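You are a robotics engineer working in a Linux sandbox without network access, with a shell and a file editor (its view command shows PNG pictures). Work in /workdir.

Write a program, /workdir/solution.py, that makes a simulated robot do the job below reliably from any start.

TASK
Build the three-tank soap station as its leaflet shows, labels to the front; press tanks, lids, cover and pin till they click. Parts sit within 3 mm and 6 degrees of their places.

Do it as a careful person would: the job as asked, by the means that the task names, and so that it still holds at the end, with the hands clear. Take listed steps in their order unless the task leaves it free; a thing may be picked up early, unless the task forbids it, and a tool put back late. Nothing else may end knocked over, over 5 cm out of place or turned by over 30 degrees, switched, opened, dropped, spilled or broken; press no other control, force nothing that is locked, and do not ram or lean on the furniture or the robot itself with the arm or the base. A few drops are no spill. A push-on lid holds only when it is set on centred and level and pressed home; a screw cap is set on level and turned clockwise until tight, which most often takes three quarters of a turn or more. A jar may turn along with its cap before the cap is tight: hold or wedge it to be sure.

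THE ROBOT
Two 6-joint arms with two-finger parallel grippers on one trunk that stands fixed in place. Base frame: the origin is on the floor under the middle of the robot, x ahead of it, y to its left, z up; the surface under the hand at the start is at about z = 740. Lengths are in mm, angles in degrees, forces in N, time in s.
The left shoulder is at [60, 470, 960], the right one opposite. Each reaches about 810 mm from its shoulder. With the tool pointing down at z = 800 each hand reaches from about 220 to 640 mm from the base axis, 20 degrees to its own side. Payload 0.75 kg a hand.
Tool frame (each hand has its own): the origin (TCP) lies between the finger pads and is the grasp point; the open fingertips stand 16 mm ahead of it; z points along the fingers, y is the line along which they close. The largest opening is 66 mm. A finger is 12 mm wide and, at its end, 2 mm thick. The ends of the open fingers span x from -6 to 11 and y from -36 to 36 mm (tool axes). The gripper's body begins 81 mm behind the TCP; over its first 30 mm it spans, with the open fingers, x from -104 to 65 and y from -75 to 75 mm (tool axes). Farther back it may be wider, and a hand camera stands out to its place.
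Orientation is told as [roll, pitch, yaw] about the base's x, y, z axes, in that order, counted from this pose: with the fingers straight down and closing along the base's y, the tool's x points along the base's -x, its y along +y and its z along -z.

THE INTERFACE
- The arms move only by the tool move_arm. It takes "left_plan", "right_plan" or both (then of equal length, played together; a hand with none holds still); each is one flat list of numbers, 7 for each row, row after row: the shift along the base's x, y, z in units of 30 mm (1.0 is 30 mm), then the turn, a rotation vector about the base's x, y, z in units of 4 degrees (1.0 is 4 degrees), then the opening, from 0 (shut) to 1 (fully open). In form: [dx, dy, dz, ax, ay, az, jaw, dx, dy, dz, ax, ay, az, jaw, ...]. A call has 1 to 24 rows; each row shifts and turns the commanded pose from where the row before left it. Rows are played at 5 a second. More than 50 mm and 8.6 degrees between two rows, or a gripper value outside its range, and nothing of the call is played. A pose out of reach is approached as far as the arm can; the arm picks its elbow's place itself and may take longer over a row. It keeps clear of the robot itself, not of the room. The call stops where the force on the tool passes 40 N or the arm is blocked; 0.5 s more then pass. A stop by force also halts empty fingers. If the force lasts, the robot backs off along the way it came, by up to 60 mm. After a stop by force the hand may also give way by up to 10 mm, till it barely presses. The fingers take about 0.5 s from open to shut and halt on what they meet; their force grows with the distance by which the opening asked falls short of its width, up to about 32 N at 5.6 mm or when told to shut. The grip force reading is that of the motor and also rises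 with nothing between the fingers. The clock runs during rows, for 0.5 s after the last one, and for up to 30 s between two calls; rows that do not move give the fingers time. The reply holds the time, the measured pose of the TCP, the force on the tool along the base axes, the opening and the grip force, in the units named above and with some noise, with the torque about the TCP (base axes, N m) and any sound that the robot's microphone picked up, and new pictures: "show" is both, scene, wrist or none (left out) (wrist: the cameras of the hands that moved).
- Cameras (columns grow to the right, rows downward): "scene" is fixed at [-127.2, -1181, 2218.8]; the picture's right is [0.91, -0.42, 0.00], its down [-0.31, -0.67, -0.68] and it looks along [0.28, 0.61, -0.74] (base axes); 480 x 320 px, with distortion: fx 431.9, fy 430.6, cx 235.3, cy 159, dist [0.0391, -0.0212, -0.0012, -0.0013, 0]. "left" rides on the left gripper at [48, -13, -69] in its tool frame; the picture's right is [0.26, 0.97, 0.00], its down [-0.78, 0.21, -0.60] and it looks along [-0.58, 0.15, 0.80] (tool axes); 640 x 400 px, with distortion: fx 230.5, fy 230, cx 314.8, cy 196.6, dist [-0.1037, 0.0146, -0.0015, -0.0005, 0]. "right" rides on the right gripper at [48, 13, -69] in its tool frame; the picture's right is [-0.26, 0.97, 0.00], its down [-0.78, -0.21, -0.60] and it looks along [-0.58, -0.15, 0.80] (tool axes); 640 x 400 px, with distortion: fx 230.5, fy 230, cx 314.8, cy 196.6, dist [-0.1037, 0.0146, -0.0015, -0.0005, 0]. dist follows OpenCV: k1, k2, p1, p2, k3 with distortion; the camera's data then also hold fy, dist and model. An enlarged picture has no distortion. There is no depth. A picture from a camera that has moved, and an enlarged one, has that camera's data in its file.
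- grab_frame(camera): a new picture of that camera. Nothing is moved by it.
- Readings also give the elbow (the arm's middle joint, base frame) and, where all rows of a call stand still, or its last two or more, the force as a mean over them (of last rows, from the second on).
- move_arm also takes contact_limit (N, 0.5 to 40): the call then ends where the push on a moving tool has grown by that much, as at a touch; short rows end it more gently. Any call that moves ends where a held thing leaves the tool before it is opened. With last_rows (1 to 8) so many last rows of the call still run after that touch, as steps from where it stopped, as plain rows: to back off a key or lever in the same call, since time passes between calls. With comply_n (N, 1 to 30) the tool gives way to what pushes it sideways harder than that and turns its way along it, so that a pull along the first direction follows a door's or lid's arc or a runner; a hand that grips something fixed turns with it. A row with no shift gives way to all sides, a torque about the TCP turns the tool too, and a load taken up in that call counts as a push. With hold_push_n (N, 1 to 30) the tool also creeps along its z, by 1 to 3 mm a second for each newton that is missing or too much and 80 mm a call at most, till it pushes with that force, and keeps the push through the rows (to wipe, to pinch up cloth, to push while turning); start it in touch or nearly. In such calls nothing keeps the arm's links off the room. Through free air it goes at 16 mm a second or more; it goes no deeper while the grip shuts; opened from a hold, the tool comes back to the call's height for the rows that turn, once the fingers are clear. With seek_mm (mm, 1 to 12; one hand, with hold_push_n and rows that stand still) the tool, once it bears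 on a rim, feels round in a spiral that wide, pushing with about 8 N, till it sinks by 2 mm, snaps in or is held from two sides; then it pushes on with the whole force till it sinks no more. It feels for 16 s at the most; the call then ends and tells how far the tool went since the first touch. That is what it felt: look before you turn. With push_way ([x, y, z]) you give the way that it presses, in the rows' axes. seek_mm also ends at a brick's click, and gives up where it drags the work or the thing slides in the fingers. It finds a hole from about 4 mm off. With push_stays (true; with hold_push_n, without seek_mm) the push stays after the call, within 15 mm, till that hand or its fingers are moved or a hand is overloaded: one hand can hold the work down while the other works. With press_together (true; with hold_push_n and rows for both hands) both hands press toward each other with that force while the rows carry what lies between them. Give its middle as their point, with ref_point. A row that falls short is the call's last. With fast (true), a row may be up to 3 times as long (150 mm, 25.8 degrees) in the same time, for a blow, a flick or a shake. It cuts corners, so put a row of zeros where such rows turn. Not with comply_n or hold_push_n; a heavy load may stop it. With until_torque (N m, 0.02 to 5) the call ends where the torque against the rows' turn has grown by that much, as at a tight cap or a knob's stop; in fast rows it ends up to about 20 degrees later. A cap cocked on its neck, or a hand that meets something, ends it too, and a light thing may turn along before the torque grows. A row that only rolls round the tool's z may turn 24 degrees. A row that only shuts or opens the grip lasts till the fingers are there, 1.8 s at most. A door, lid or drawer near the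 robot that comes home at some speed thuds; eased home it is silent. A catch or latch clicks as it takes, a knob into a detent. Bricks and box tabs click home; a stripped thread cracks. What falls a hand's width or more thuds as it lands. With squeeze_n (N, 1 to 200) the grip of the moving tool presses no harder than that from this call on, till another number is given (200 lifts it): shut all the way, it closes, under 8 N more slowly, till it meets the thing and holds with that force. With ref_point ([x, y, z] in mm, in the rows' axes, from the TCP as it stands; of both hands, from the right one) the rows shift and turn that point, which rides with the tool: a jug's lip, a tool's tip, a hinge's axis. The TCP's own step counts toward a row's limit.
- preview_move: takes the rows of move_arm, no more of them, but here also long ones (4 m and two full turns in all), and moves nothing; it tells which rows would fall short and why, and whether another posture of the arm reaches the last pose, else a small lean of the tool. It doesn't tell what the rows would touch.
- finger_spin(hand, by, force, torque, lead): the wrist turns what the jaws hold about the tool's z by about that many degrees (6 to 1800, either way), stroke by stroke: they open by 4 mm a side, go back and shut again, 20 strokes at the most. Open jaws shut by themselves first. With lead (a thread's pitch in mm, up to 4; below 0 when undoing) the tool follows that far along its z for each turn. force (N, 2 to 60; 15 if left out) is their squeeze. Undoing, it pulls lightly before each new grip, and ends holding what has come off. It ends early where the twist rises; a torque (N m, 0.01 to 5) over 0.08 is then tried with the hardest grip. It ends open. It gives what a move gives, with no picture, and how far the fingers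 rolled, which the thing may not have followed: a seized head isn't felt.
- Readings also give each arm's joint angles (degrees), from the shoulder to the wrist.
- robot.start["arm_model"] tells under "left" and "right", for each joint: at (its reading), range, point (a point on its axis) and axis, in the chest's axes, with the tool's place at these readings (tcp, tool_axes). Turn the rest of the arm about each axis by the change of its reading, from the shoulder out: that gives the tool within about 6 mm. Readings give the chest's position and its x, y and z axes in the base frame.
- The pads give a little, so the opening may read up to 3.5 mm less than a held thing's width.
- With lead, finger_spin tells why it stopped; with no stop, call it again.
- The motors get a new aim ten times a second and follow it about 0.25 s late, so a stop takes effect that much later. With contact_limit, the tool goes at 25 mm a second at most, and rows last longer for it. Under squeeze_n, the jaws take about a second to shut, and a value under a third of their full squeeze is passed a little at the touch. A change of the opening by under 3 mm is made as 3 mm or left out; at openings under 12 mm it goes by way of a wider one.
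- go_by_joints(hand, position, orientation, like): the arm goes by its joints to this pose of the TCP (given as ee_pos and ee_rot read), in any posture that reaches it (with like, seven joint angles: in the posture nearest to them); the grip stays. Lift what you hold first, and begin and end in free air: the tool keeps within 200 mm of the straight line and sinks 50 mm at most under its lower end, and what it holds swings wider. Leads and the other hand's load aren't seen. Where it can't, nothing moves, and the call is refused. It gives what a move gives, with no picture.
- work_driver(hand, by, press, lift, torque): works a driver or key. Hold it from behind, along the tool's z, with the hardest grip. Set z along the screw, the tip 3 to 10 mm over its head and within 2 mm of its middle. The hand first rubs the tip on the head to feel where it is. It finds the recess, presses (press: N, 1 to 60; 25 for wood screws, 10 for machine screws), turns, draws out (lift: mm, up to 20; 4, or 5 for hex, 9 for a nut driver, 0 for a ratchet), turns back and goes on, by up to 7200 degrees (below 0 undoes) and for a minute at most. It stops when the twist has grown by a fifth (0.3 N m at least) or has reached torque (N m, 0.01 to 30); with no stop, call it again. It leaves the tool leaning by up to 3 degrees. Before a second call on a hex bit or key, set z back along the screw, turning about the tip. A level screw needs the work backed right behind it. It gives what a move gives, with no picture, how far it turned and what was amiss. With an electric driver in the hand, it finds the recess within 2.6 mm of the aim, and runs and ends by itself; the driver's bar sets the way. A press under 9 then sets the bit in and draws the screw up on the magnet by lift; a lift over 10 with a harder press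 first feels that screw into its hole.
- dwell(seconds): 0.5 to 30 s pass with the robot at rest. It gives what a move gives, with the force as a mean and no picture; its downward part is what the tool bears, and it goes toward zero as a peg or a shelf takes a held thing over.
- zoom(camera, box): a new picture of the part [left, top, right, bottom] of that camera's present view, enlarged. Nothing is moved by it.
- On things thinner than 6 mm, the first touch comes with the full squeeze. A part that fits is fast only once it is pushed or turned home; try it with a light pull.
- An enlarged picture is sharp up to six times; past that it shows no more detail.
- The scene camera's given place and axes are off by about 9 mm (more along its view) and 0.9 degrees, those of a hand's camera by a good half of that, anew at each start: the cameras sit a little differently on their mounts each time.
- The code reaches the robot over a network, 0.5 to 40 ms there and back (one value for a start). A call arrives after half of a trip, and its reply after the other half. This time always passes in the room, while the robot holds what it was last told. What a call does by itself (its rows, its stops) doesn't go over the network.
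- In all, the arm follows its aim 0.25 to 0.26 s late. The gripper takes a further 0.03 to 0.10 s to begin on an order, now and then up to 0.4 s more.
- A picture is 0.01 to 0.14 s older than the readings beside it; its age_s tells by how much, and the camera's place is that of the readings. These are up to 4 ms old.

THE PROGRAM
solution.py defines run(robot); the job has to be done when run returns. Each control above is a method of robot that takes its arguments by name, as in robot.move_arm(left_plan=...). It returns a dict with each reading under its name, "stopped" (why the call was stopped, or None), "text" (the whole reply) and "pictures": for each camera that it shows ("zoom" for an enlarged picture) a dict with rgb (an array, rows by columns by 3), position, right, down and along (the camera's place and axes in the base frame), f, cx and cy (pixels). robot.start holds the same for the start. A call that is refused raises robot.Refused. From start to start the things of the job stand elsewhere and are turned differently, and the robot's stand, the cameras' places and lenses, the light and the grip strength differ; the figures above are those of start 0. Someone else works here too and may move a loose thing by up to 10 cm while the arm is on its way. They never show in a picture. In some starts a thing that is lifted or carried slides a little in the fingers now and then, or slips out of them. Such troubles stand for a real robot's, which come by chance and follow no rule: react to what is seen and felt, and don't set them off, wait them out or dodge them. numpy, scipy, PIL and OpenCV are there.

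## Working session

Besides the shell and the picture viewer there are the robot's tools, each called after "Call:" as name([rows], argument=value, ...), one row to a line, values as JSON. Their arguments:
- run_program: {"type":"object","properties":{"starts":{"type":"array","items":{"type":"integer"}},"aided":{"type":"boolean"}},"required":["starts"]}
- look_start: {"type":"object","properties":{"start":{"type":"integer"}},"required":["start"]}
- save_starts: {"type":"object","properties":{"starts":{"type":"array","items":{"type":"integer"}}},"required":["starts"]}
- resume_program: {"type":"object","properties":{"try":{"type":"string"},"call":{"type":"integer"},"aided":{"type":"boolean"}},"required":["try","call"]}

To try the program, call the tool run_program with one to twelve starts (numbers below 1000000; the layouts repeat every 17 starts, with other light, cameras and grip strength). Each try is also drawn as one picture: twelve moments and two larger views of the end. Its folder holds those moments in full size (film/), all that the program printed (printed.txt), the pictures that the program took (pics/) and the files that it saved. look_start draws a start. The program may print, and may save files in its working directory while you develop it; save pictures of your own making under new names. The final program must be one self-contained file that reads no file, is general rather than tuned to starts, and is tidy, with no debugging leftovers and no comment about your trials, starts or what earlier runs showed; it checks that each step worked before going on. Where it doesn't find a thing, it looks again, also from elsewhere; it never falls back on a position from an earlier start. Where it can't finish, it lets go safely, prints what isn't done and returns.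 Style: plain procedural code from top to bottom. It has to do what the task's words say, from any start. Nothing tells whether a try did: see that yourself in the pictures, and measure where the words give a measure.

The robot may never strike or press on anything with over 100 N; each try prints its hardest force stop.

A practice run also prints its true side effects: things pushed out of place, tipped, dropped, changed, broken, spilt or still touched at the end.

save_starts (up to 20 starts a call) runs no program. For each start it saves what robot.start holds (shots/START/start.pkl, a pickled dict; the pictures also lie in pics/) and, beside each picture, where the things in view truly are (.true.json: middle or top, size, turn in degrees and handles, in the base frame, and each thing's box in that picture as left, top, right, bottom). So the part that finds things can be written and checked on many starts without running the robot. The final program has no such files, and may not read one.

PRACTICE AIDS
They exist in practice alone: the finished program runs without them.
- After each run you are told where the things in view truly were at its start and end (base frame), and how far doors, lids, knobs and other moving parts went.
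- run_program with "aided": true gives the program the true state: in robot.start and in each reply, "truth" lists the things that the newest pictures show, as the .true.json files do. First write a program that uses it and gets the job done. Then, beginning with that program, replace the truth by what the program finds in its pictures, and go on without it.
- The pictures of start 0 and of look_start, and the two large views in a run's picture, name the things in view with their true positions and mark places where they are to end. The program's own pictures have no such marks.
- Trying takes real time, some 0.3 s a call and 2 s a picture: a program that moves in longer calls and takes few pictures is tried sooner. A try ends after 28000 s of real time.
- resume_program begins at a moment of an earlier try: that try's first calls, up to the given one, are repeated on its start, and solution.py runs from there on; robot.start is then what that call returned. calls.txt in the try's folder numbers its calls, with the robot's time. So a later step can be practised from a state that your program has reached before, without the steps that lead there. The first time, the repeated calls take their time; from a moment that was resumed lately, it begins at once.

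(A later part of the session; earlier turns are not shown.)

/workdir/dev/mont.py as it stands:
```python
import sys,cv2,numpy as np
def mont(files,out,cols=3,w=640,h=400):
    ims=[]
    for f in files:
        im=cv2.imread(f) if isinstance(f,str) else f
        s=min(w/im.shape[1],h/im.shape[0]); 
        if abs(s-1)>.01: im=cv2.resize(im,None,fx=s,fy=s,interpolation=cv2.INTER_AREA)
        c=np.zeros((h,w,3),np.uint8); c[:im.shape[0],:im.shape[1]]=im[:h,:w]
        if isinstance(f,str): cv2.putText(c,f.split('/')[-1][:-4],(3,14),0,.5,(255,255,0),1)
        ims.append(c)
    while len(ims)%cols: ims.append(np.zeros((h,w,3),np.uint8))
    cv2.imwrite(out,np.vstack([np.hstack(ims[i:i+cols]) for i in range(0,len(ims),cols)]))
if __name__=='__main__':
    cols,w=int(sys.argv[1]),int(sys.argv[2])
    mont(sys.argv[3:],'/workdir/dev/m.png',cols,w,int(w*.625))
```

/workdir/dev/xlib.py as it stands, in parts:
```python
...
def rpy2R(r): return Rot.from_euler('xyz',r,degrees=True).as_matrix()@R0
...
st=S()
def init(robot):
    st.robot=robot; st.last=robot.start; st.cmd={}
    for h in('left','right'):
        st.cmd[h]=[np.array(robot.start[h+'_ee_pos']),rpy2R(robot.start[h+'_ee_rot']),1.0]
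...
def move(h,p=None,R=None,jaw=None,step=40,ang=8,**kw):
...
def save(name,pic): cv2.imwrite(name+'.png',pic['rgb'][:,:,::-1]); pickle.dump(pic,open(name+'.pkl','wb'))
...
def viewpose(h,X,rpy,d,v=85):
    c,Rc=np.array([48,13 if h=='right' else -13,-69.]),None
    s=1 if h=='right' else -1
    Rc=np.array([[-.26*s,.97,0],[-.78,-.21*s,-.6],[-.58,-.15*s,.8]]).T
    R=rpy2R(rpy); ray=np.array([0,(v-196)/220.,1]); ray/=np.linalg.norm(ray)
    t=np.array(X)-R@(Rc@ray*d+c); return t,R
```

View /workdir/dev/m1.png

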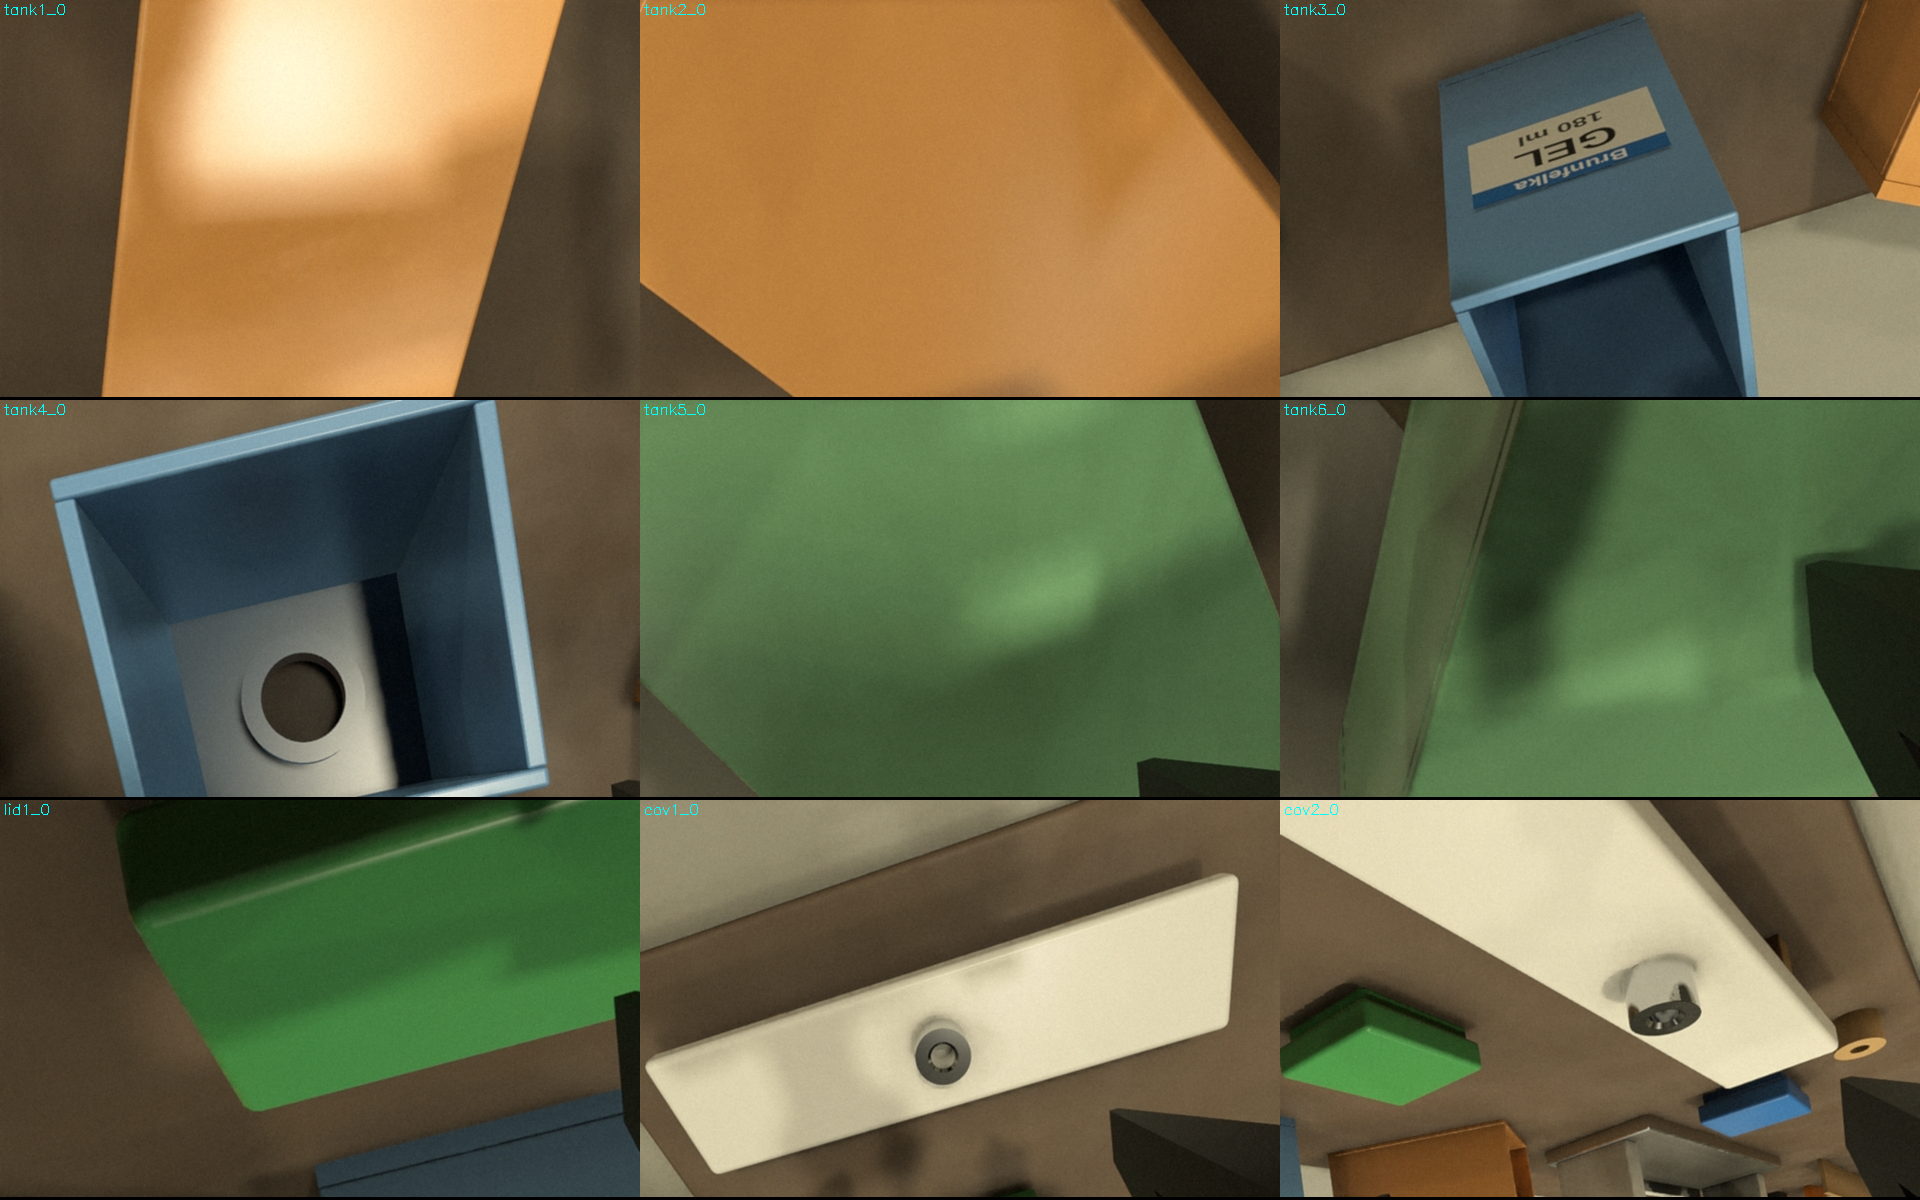

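View /workdir/dev/m.png

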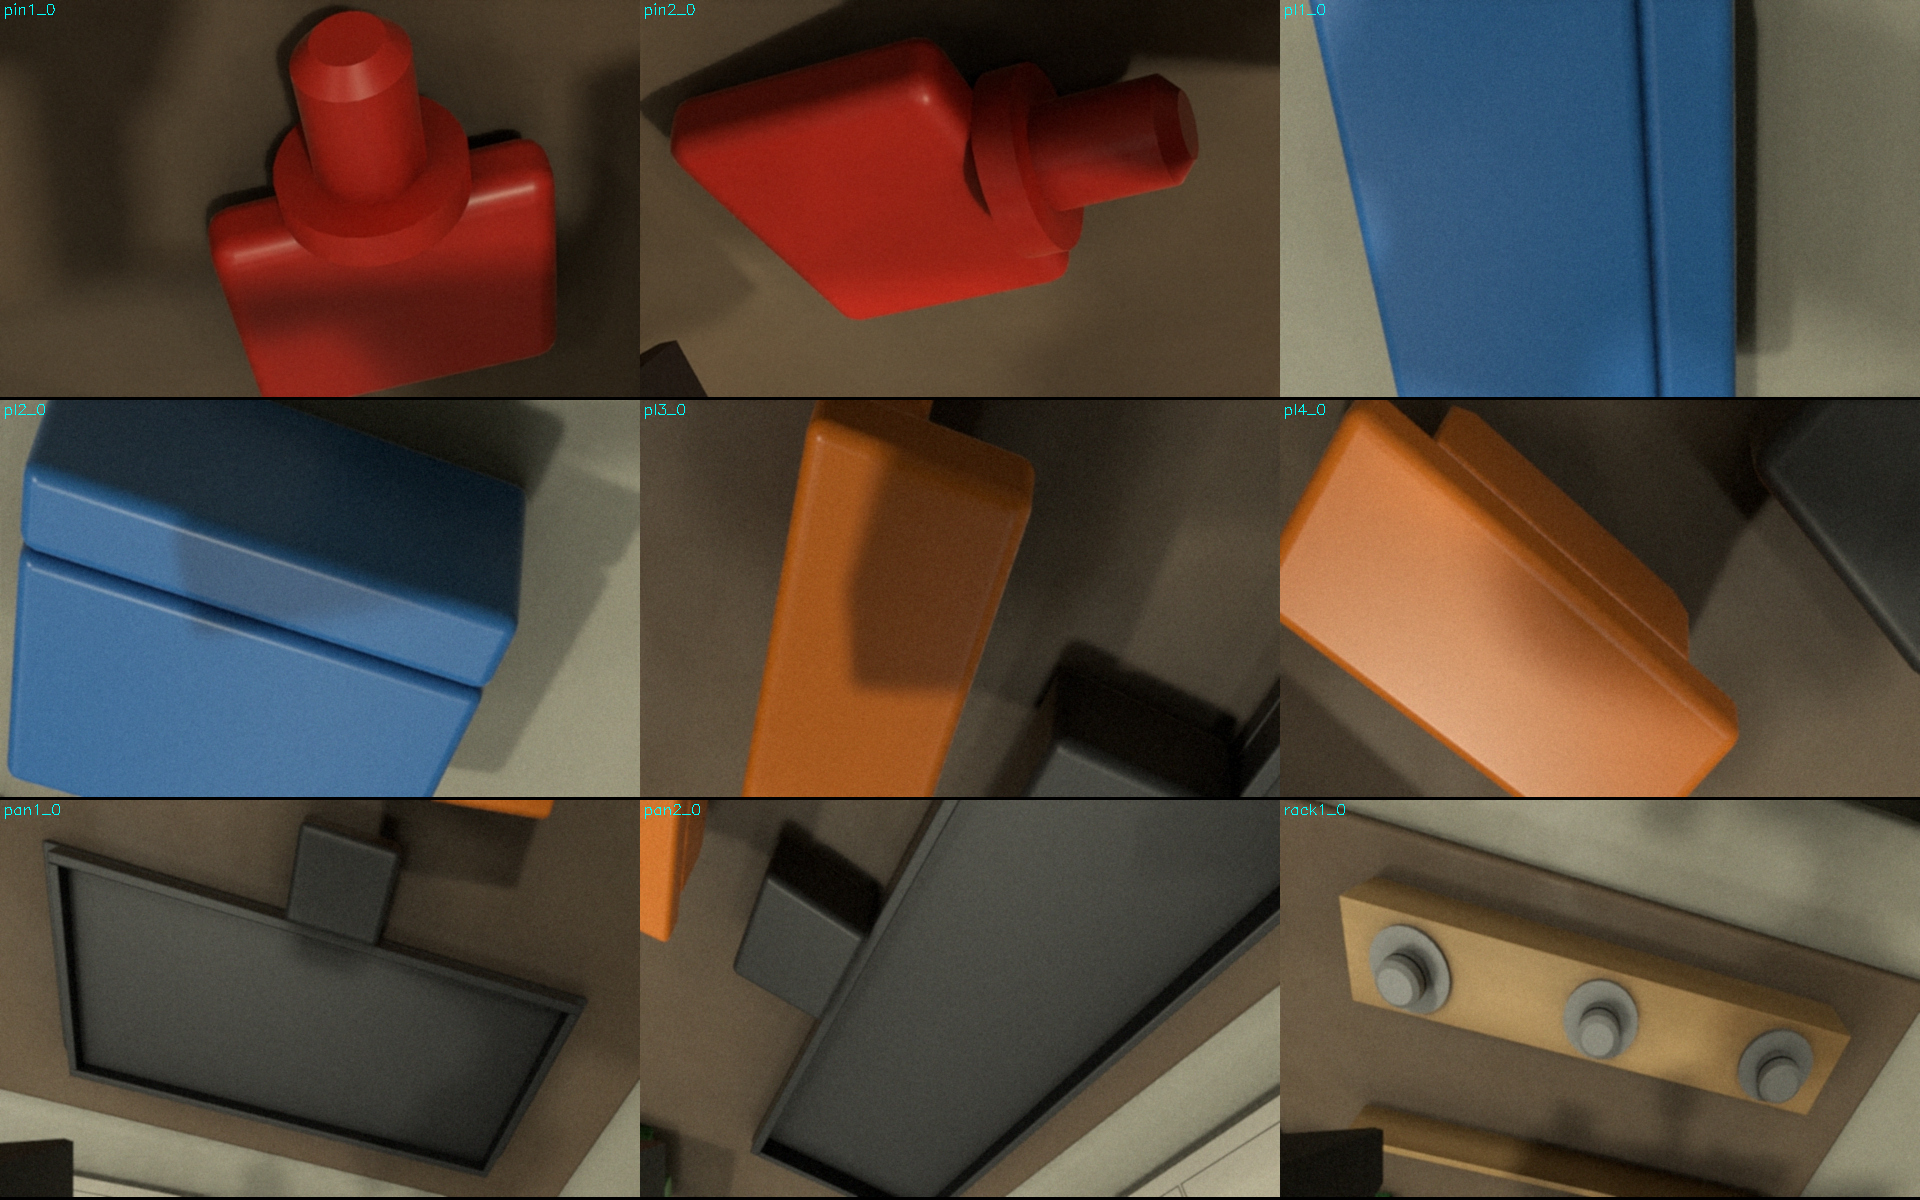

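```bash
cd /workdir; cat > dev/ba_stand.py <<'E'
import numpy as np,pickle
from scipy.optimize import least_squares
from scipy.spatial.transform import Rotation as Rot
P0=dict(hb=10,yi=93,xp0=-25,xp1=35,zs=70,xs0=-38,xs1=35,zb=50,xh=0,p=60,xa=-34,xb=-28,hw=15,zseam=185,dx0=-15,dx1=15,dz=90,dw=3,dsh=80,rf0=-27,rf1=-23,rb0=23,rb1=27,rz=74,st0=33,st1=38,sty=90,stz=20,ys=93,xph=0,yph=100)
def slot(i,c): return lambda m:[m['xb'] if c[0]=='B' else m['xa'], i*m['p']+(m['hw'] if c[1]=='L' else -m['hw']), m['zs']]
def slots(i,*u): return [(slot(i,c),x) for c,x in zip(['BL','BR','FR','FL'],u)]
def E(s): return eval('lambda m:['+__import__('re').sub(r'([a-z][a-z0-9]*)',r"m['\1']",s)+']')
def D(i,b,f): return [(E('dx1,%f*p,dz'%(1.5-i)),b),(E('dx0,%f*p,dz'%(1.5-i)),f)]
obs={'s2':[(E('xh,p,zs'),(527,481)),(E('xh,0,zs'),(798,516)),(E('xh,-p,zs'),(1088,554)),(E('xs0,ys,zs'),(360,627)),(E('xs0,-ys,zs'),(1239,761)),(E('xs1,ys,zs'),(398,343)),(E('xs1,-ys,zs'),(1282,441)),(E('xp1,yi,zseam'),(67,192)),(E('xp0,yi,zseam'),(15,565)),(E('xp0,-yi,zseam'),(1443,778)),(E('rf1,ys,rz'),(364,543)),(E('rf0,ys,rz'),(361,564)),(E('rf1,-ys,rz'),(1252,665)),(E('rf0,-ys,rz'),(1249,692)),(E('rb1,ys,rz'),(389,358)),(E('rb0,ys,rz'),(388,377))]
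 +slots(1,(441,594),(578,611),(575,640),(440,622))+slots(0,(707,633),(853,654),(850,682),(705,660))+slots(-1,(990,675),(1148,698),(1145,727),(989,702))+D(0,(367,383),(348,524))+D(1,(641,417),(621,562))+D(2,(948,452),(929,604))+D(3,(1277,491),(1258,648)),
's4':[(E('xh,p,zs'),(410,693)),(E('xh,0,zs'),(683,672)),(E('xh,-p,zs'),(986,648)),(E('xs0,ys,zs'),(181,814)),(E('xs0,-ys,zs'),(1200,756)),(E('xs0,ys,zb'),(213,876)),(E('xs0,-ys,zb'),(1202,829)),(E('xp0,-yi,hb'),(1208,1004)),(E('xp0,-108,hb'),(1280,1004)),(E('xp0,108,hb'),(271,1020)),(E('xp0,yi,hb'),(318,1020)),(E('-40,-108,hb'),(1297,1085)),(E('-40,108,hb'),(238,1085)),(E('xp0,-yi,zseam'),(1167,33))]
 +slots(1,(285,779),(431,769),(422,788),(274,797))+slots(0,(571,760),(736,749),(733,769),(565,780))+slots(-1,(895,739),(1079,727),(1080,748),(895,759))+D(0,(283,590),(214,664))+D(1,(540,565),(497,641))+D(2,(822,536),(806,612))+D(3,(1138,506),(1154,584)),
's5':slots(0,(466,440),(699,449),(700,457),(459,448))+slots(-1,(908,457),(1129,466),(1142,474),(915,465))+[(E('xs0,-ys,zs'),(1284,488)),(E('xs0,-ys,zb'),(1264,597)),(E('xp0,-yi,hb'),(1180,884)),(E('xp0,-108,hb'),(1261,885)),(E('xp1,-yi,hb'),(1073,742)),(E('-40,-108,hb'),(1310,956)),(E('-40,-108,0'),(1303,1012)),(E('st0,sty,stz'),(67,675)),(E('st0,-sty,stz'),(1071,694)),(E('st0,-sty,hb'),(1066,738)),(E('st0,sty,hb'),(72,722)),(E('st1,-sty,stz'),(1061,682)),(E('dx0,-p/2+dw,zs'),(775,409)),(E('dx0,-p/2-dw,zs'),(818,410)),(E('dx0,-p/2-dw,dsh'),(823,353)),(E('rf0,-ys,rz'),(1243,435)),(E('rf0,-ys,zs'),(1240,462))]+D(2,(782,276),(803,292))+D(3,(1140,294),(1213,314)),
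's3':[(E('xh,p,zs'),(623,428)),(E('xh,0,zs'),(835,483)),(E('xp0,-yi,200'),(1128,546)),(E('xp0,-108,200'),(1254,576)),(E('xp1,-108,200'),(1400,126)),(E('xp1,-yi,200'),(1270,115)),(E('xph,-yph,200'),(1264,334)),(E('xs0,ys,zs'),(467,530)),(E('xs0,-ys,zs'),(1201,779)),(E('xs1,ys,zs'),(556,309)),(E('-40,108,hb'),(558,606)),(E('xp0,-108,hb'),(1296,786))]
 +slots(1,(533,513),(634,543),(626,567),(527,536))+slots(0,(734,576),(854,612),(846,638),(726,601))+slots(-1,(975,649),(1121,693),(1112,722),(967,677))+D(0,(508,320),(465,429))+D(1,(712,366),(667,485))+D(2,(956,421),(903,556))}
V={k:pickle.load(open('runs/007_start11/%s_V.pkl'%k,'rb')) for k in obs}
names=list(P0)
def res(x):
    m=dict(zip(names,x)); out=[]
    for i,k in enumerate(obs):
        c=x[len(names)+6*i:][:6]; v=V[k]
        R=np.array([v['right'],v['down'],v['along']])@Rot.from_rotvec(c[:3]).as_matrix().T
        X=np.array([f(m) for f,u in obs[k]])+[445,-100,750]-v['position']-c[3:]
        Y=X@R.T; out.append((Y[:,:2]/Y[:,2:]*v['f']+[v['cx'],v['cy']]-np.array([u for f,u in obs[k]])).ravel())
    return np.concatenate(out)
r=least_squares(res,np.r_[list(P0.values()),np.zeros(24)],loss='soft_l1',f_scale=1.5)
print({k:round(float(v),1) for k,v in zip(names,r.x)}); print(np.median(abs(r.fun)),abs(r.fun).max())
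for i,k in enumerate(obs): c=r.x[len(names)+6*i:][:6]; print(k,np.degrees(c[:3]).round(2),c[3:].round(1))
pickle.dump({k:r.x[len(names)+6*i:][:6] for i,k in enumerate(obs)},open('dev/s_corr.pkl','wb'))
E
python3 dev/ba_stand.py
```

```text
{'hb': 9.9, 'yi': 94.7, 'xp0': -22.0, 'xp1': 31.2, 'zs': 77.8, 'xs0': -32.4, 'xs1': 31.4, 'zb': 62.0, 'xh': 4.4, 'p': 60.2, 'xa': -28.5, 'xb': -22.7, 'hw': 15.7, 'zseam': 185.7, 'dx0': -10.1, 'dx1': 19.2, 'dz': 97.5, 'dw': 3.3, 'dsh': 89.5, 'rf0': -18.5, 'rf1': -13.6, 'rb0': 23.1, 'rb1': 27.3, 'rz': 81.6, 'st0': 32.4, 'st1': 39.1, 'sty': 93.9, 'stz': 19.2, 'ys': 94.1, 'xph': 4.8, 'yph': 101.3}
0.6658197249421676 23.508503435125817
s2 [3.4  2.54 2.37] [ 1.2 -9.   8.7]
s4 [-0.65  2.   -2.13] [ 3.9 -8.8  1.5]
s5 [-1.25  1.65 -2.92] [  4.5 -10.3  -0.1]
s3 [2.53 2.85 1.6 ] [ 0.2 -6.7  3.4]
```

```bash
cd /workdir; cat dev/xlib.py > solution.py; cat >> solution.py <<'E'
def snap(h,name,box=None):
    r=st.robot.dwell(seconds=0.5)
    p=st.robot.grab_frame(camera=h)['pictures'][h] if box is None else st.robot.zoom(camera=h,box=box)['pictures']['zoom']
    p['read']={k:v for k,v in r.items() if k not in('pictures','text')}; p['hand']=h; save(name,p)
def run(robot):
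    init(robot)
    move('right',[330,-200,1060]); move('left',[330,250,1100])
    X=[330,-200,1150]
    t,R=viewpose('left',X,[-90,0,0],330,100); print(t)
    move('left',t,R)
    for yaw,jaw in ((0,1),(90,1),(90,0),(180,0)):
        move('right',None,rpy2R([0,0,yaw]),jaw); move('right'); 
        snap('left','g%d_%d'%(yaw,jaw),[170,0,460,215])
        snap('left','gz%d_%d'%(yaw,jaw),[290,40,440,160])
    for h,y in (('left',300),('right',-450)):
        move(h,[480,y,1000],rpy2R([0,-10,0]))
        for jaw in (1,.66,.33,0):
            move(h,jaw=jaw); move(h); print(st.last[h+'_width'])
            snap(h,'f_%s_%d'%(h,jaw*100)); snap(h,'fz_%s_%d'%(h,jaw*100),[175,110,455,285])
E
```

```text
(no output)
```

Call:
run_program(starts=[7])

```text
start 7: the program ran to its end; ended at 63 s after 77 calls; force stops 0; side effects: none; picture: runs/008_start7/film.png
truly, at the start (base frame, mm): drip pan middle [516.0, 358.0, 758.0], turned -83.0 degrees; pump unit middle [384.0, 296.0, 776.0], turned -19.0 degrees; green push plate middle [461.0, 121.0, 769.0], turned 24.0 degrees; pump unit middle [384.0, 244.0, 776.0], turned -117.0 degrees; orange push plate middle [433.0, 310.0, 772.0], turned -90.0 degrees; pump unit middle [512.0, 185.0, 776.0], turned 21.0 degrees; blue push plate middle [627.0, 215.0, 768.0], turned -64.0 degrees; soap tank middle [590.0, -420.0, 799.0], turned -90.0 degrees; soap lid middle [524.0, -344.0, 758.0], turned 173.0 degrees; lotion tank middle [577.0, -246.0, 773.0], turned 20.0 degrees; lotion lid middle [449.0, -332.0, 758.0], turned -70.0 degrees; gel tank middle [590.0, -330.0, 799.0], turned -90.0 degrees; gel lid middle [385.0, -102.0, 758.0], turned 168.0 degrees; top cover middle [365.0, -330.0, 772.0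], turned -90.0 degrees; lock pin middle [413.0, -219.0, 756.0], turned 89.0 degrees; tank stand middle [495.0, -50.0, 850.0], turned -90.0 degrees
truly, at the end (base frame, mm): drip pan middle [516.0, 358.0, 758.0], turned -83.0 degrees; pump unit middle [384.0, 296.0, 776.0], turned -19.0 degrees; green push plate middle [461.0, 121.0, 769.0], turned 24.0 degrees; pump unit middle [384.0, 244.0, 776.0], turned -117.0 degrees; orange push plate middle [433.0, 310.0, 772.0], turned -90.0 degrees; pump unit middle [512.0, 185.0, 776.0], turned 21.0 degrees; blue push plate middle [627.0, 215.0, 768.0], turned -64.0 degrees; soap tank middle [590.0, -420.0, 799.0], turned -90.0 degrees; soap lid middle [524.0, -344.0, 758.0], turned 173.0 degrees; lotion tank middle [577.0, -246.0, 773.0], turned 20.0 degrees; lotion lid middle [449.0, -332.0, 758.0], turned -70.0 degrees; gel tank middle [590.0, -330.0, 799.0], turned -90.0 degrees; gel lid middle [385.0, -102.0, 758.0], turned 168.0 degrees; top cover middle [365.0, -330.0, 772.0], turned -90.0 degrees; microfibre cloth middle [759.0, -532.0, 760.0], its own corners [[732.0, -433.0, 743.0], [739.0, -572.0, 742.0], [727.0, -626.0, 767.0], [851.0, -421.0, 742.0]], 31% lying open; tank stand middle [495.0, -50.0, 850.0], turned -90.0 degrees
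[ 305.52006596   52.15539818 1154.65254843]
66.0
43.9
22.1
0.0
66.0
43.9
21.8
0.0
```

```bash
cd /workdir; d=$(ls -d runs/* | tail -1); echo $d; python3 dev/mont.py 3 640 $d/g0_1.png $d/g90_1.png $d/g90_0.png $d/g180_0.png $d/f_left_100.png $d/fz_left_100.png $d/f_right_33.png $d/fz_right_33.png $d/f_right_0.png; python3 -c "
import cv2,numpy as np
a=cv2.imread('dev/m.png'); cv2.imwrite('dev/m.png',(255*(a/255.)**.6).astype(np.uint8))"
```

```text
runs/008_start7
```

View /workdir/dev/m.png

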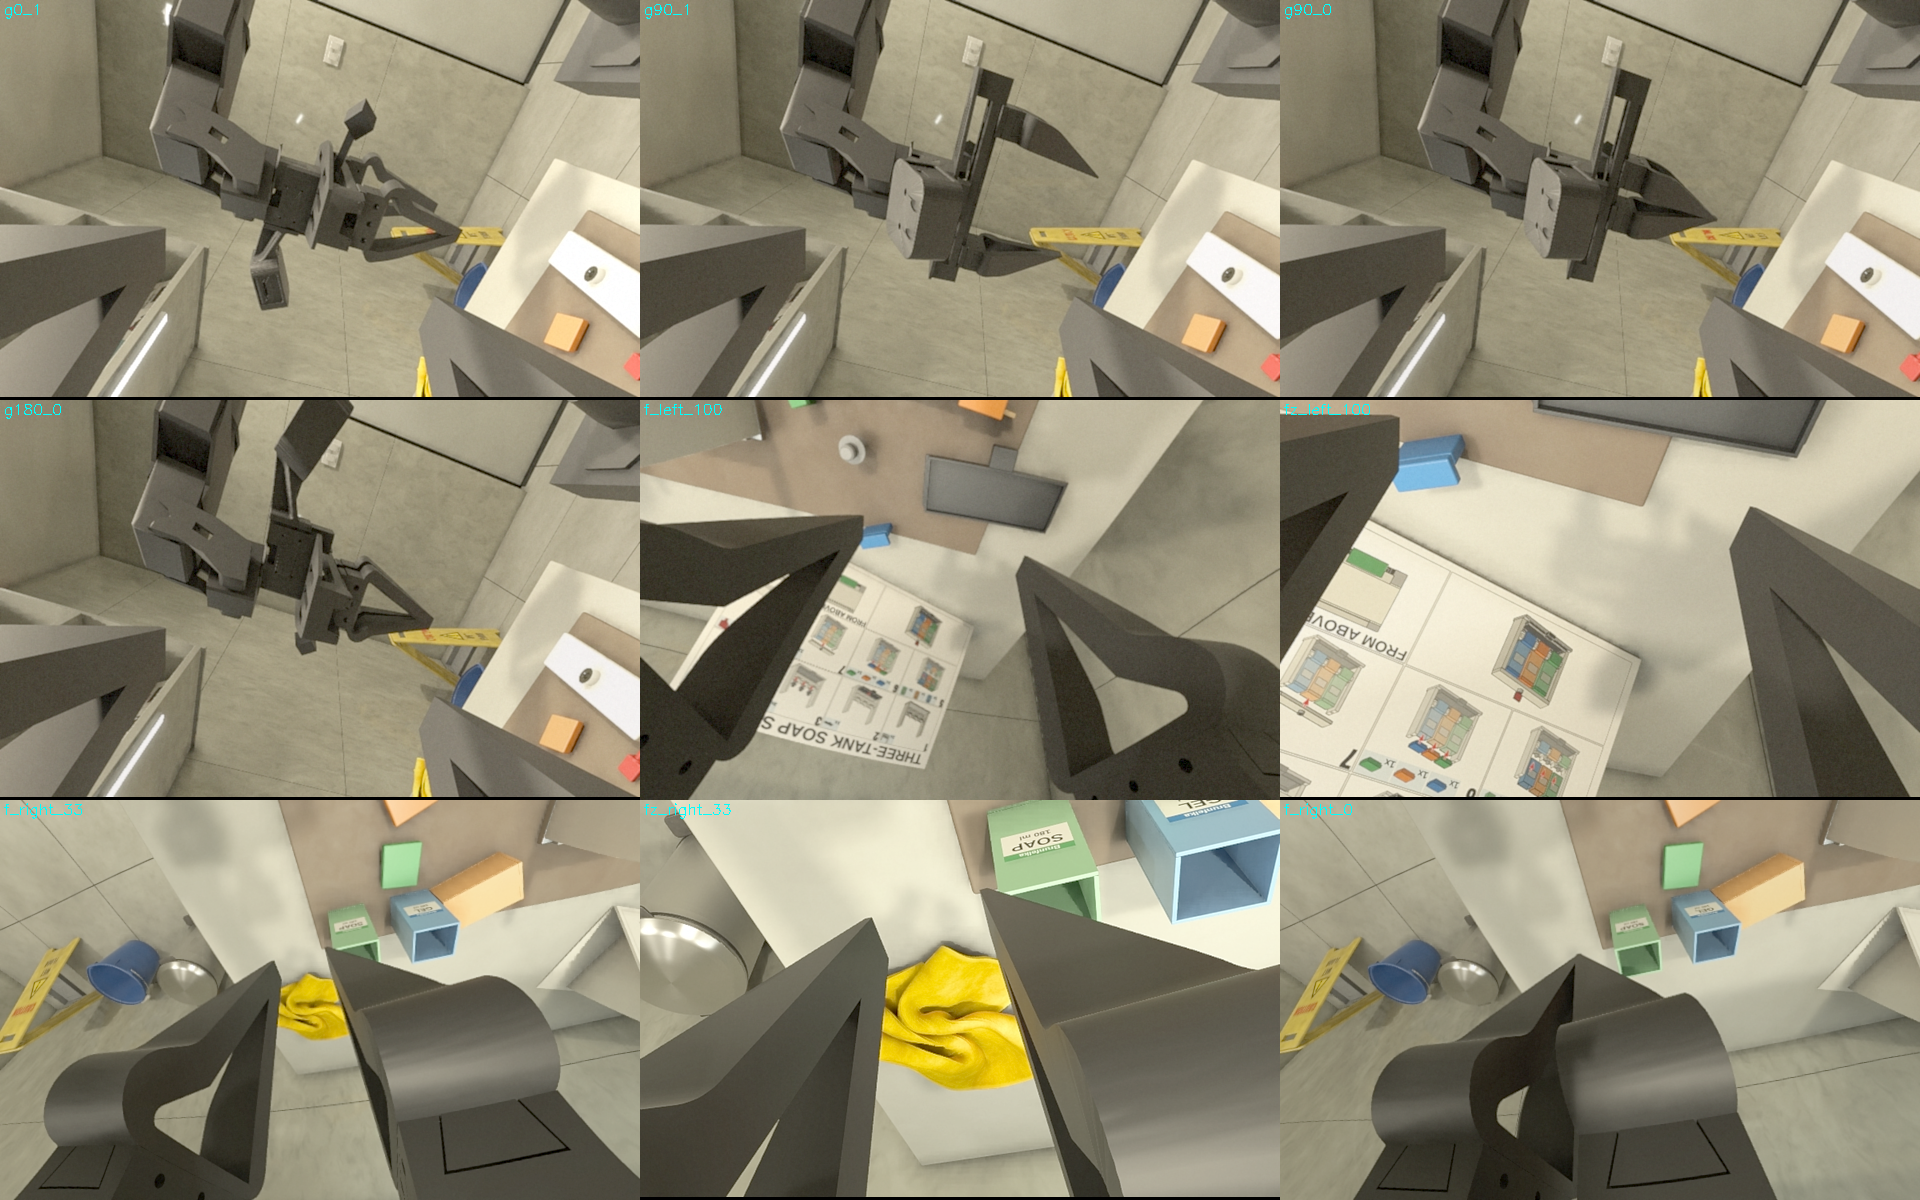

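```bash
cd /workdir; cat > /tmp/t.py <<'E'
import sys; sys.path.insert(0,'dev')
from xlib import *
for s in (0,1,2,7,9,12):
    d=pickle.load(open(f'shots/{s}/start.pkl','rb'))
    for h in('left','right'):
        p=d['pictures'][h]; R=rpy2R(d[h+'_ee_rot']); print(s,h,(R.T@(p['position']-d[h+'_ee_pos'])).round(1),(R.T@p['right']).round(3),(R.T@p['along']).round(3),p['f'],p['cx'],p['cy'],p['dist'][:2])
E
python3 /tmp/t.py; d=runs/008_start7;  python3 dev/mont.py 3 640 $d/gz0_1.png $d/gz90_1.png $d/gz180_0.png $d/fz_right_100.png $d/fz_right_66.png $d/fz_right_0.png; python3 -c "
import cv2,numpy as np
a=cv2.imread('dev/m.png'); cv2.imwrite('dev/m.png',(255*(a/255.)**.6).astype(np.uint8))"
```

```text
0 left [ 47.2 -12.7 -69.4] [ 0.257  0.966 -0.001] [-0.576  0.154  0.803] 230.5 314.8 196.6 [-0.1037  0.0146]
0 right [ 47.2  13.4 -69.6] [-0.256  0.967 -0.   ] [-0.576 -0.152  0.803] 230.5 314.8 196.6 [-0.1037  0.0146]
1 left [ 47.6 -13.3 -69.4] [0.256 0.967 0.002] [-0.578  0.152  0.802] 230.5 314.8 196.6 [-0.1037  0.0146]
1 right [ 47.1  12.1 -69.7] [-0.256  0.967  0.001] [-0.577 -0.154  0.802] 230.5 314.8 196.6 [-0.1037  0.0146]
2 left [ 47.3 -12.  -69.6] [ 0.256  0.967 -0.   ] [-0.576  0.153  0.803] 230.5 314.8 196.6 [-0.1037  0.0146]
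2 right [ 47.2  13.2 -69.5] [-0.256  0.967 -0.   ] [-0.576 -0.152  0.803] 230.5 314.8 196.6 [-0.1037  0.0146]
7 left [ 49.7 -13.  -68.5] [ 0.257  0.967 -0.   ] [-0.575  0.153  0.804] 230.5 314.8 196.6 [-0.1037  0.0146]
7 right [ 48.6  12.8 -69.3] [-0.255  0.967  0.   ] [-0.576 -0.152  0.803] 230.5 314.8 196.6 [-0.1037  0.0146]
9 left [ 47.3 -12.  -69.3] [ 0.257  0.966 -0.002] [-0.575  0.155  0.803] 230.5 314.8 196.6 [-0.1037  0.0146]
9 right [ 47.8  13.5 -69.6] [-0.255  0.967  0.   ] [-0.575 -0.152  0.804] 230.5 314.8 196.6 [-0.1037  0.0146]
12 left [ 47.7 -13.2 -69.3] [ 0.259  0.966 -0.   ] [-0.576  0.154  0.803] 230.5 314.8 196.6 [-0.1037  0.0146]
12 right [ 47.7  12.1 -69.5] [-0.254  0.967  0.   ] [-0.578 -0.152  0.802] 230.5 314.8 196.6 [-0.1037  0.0146]
```

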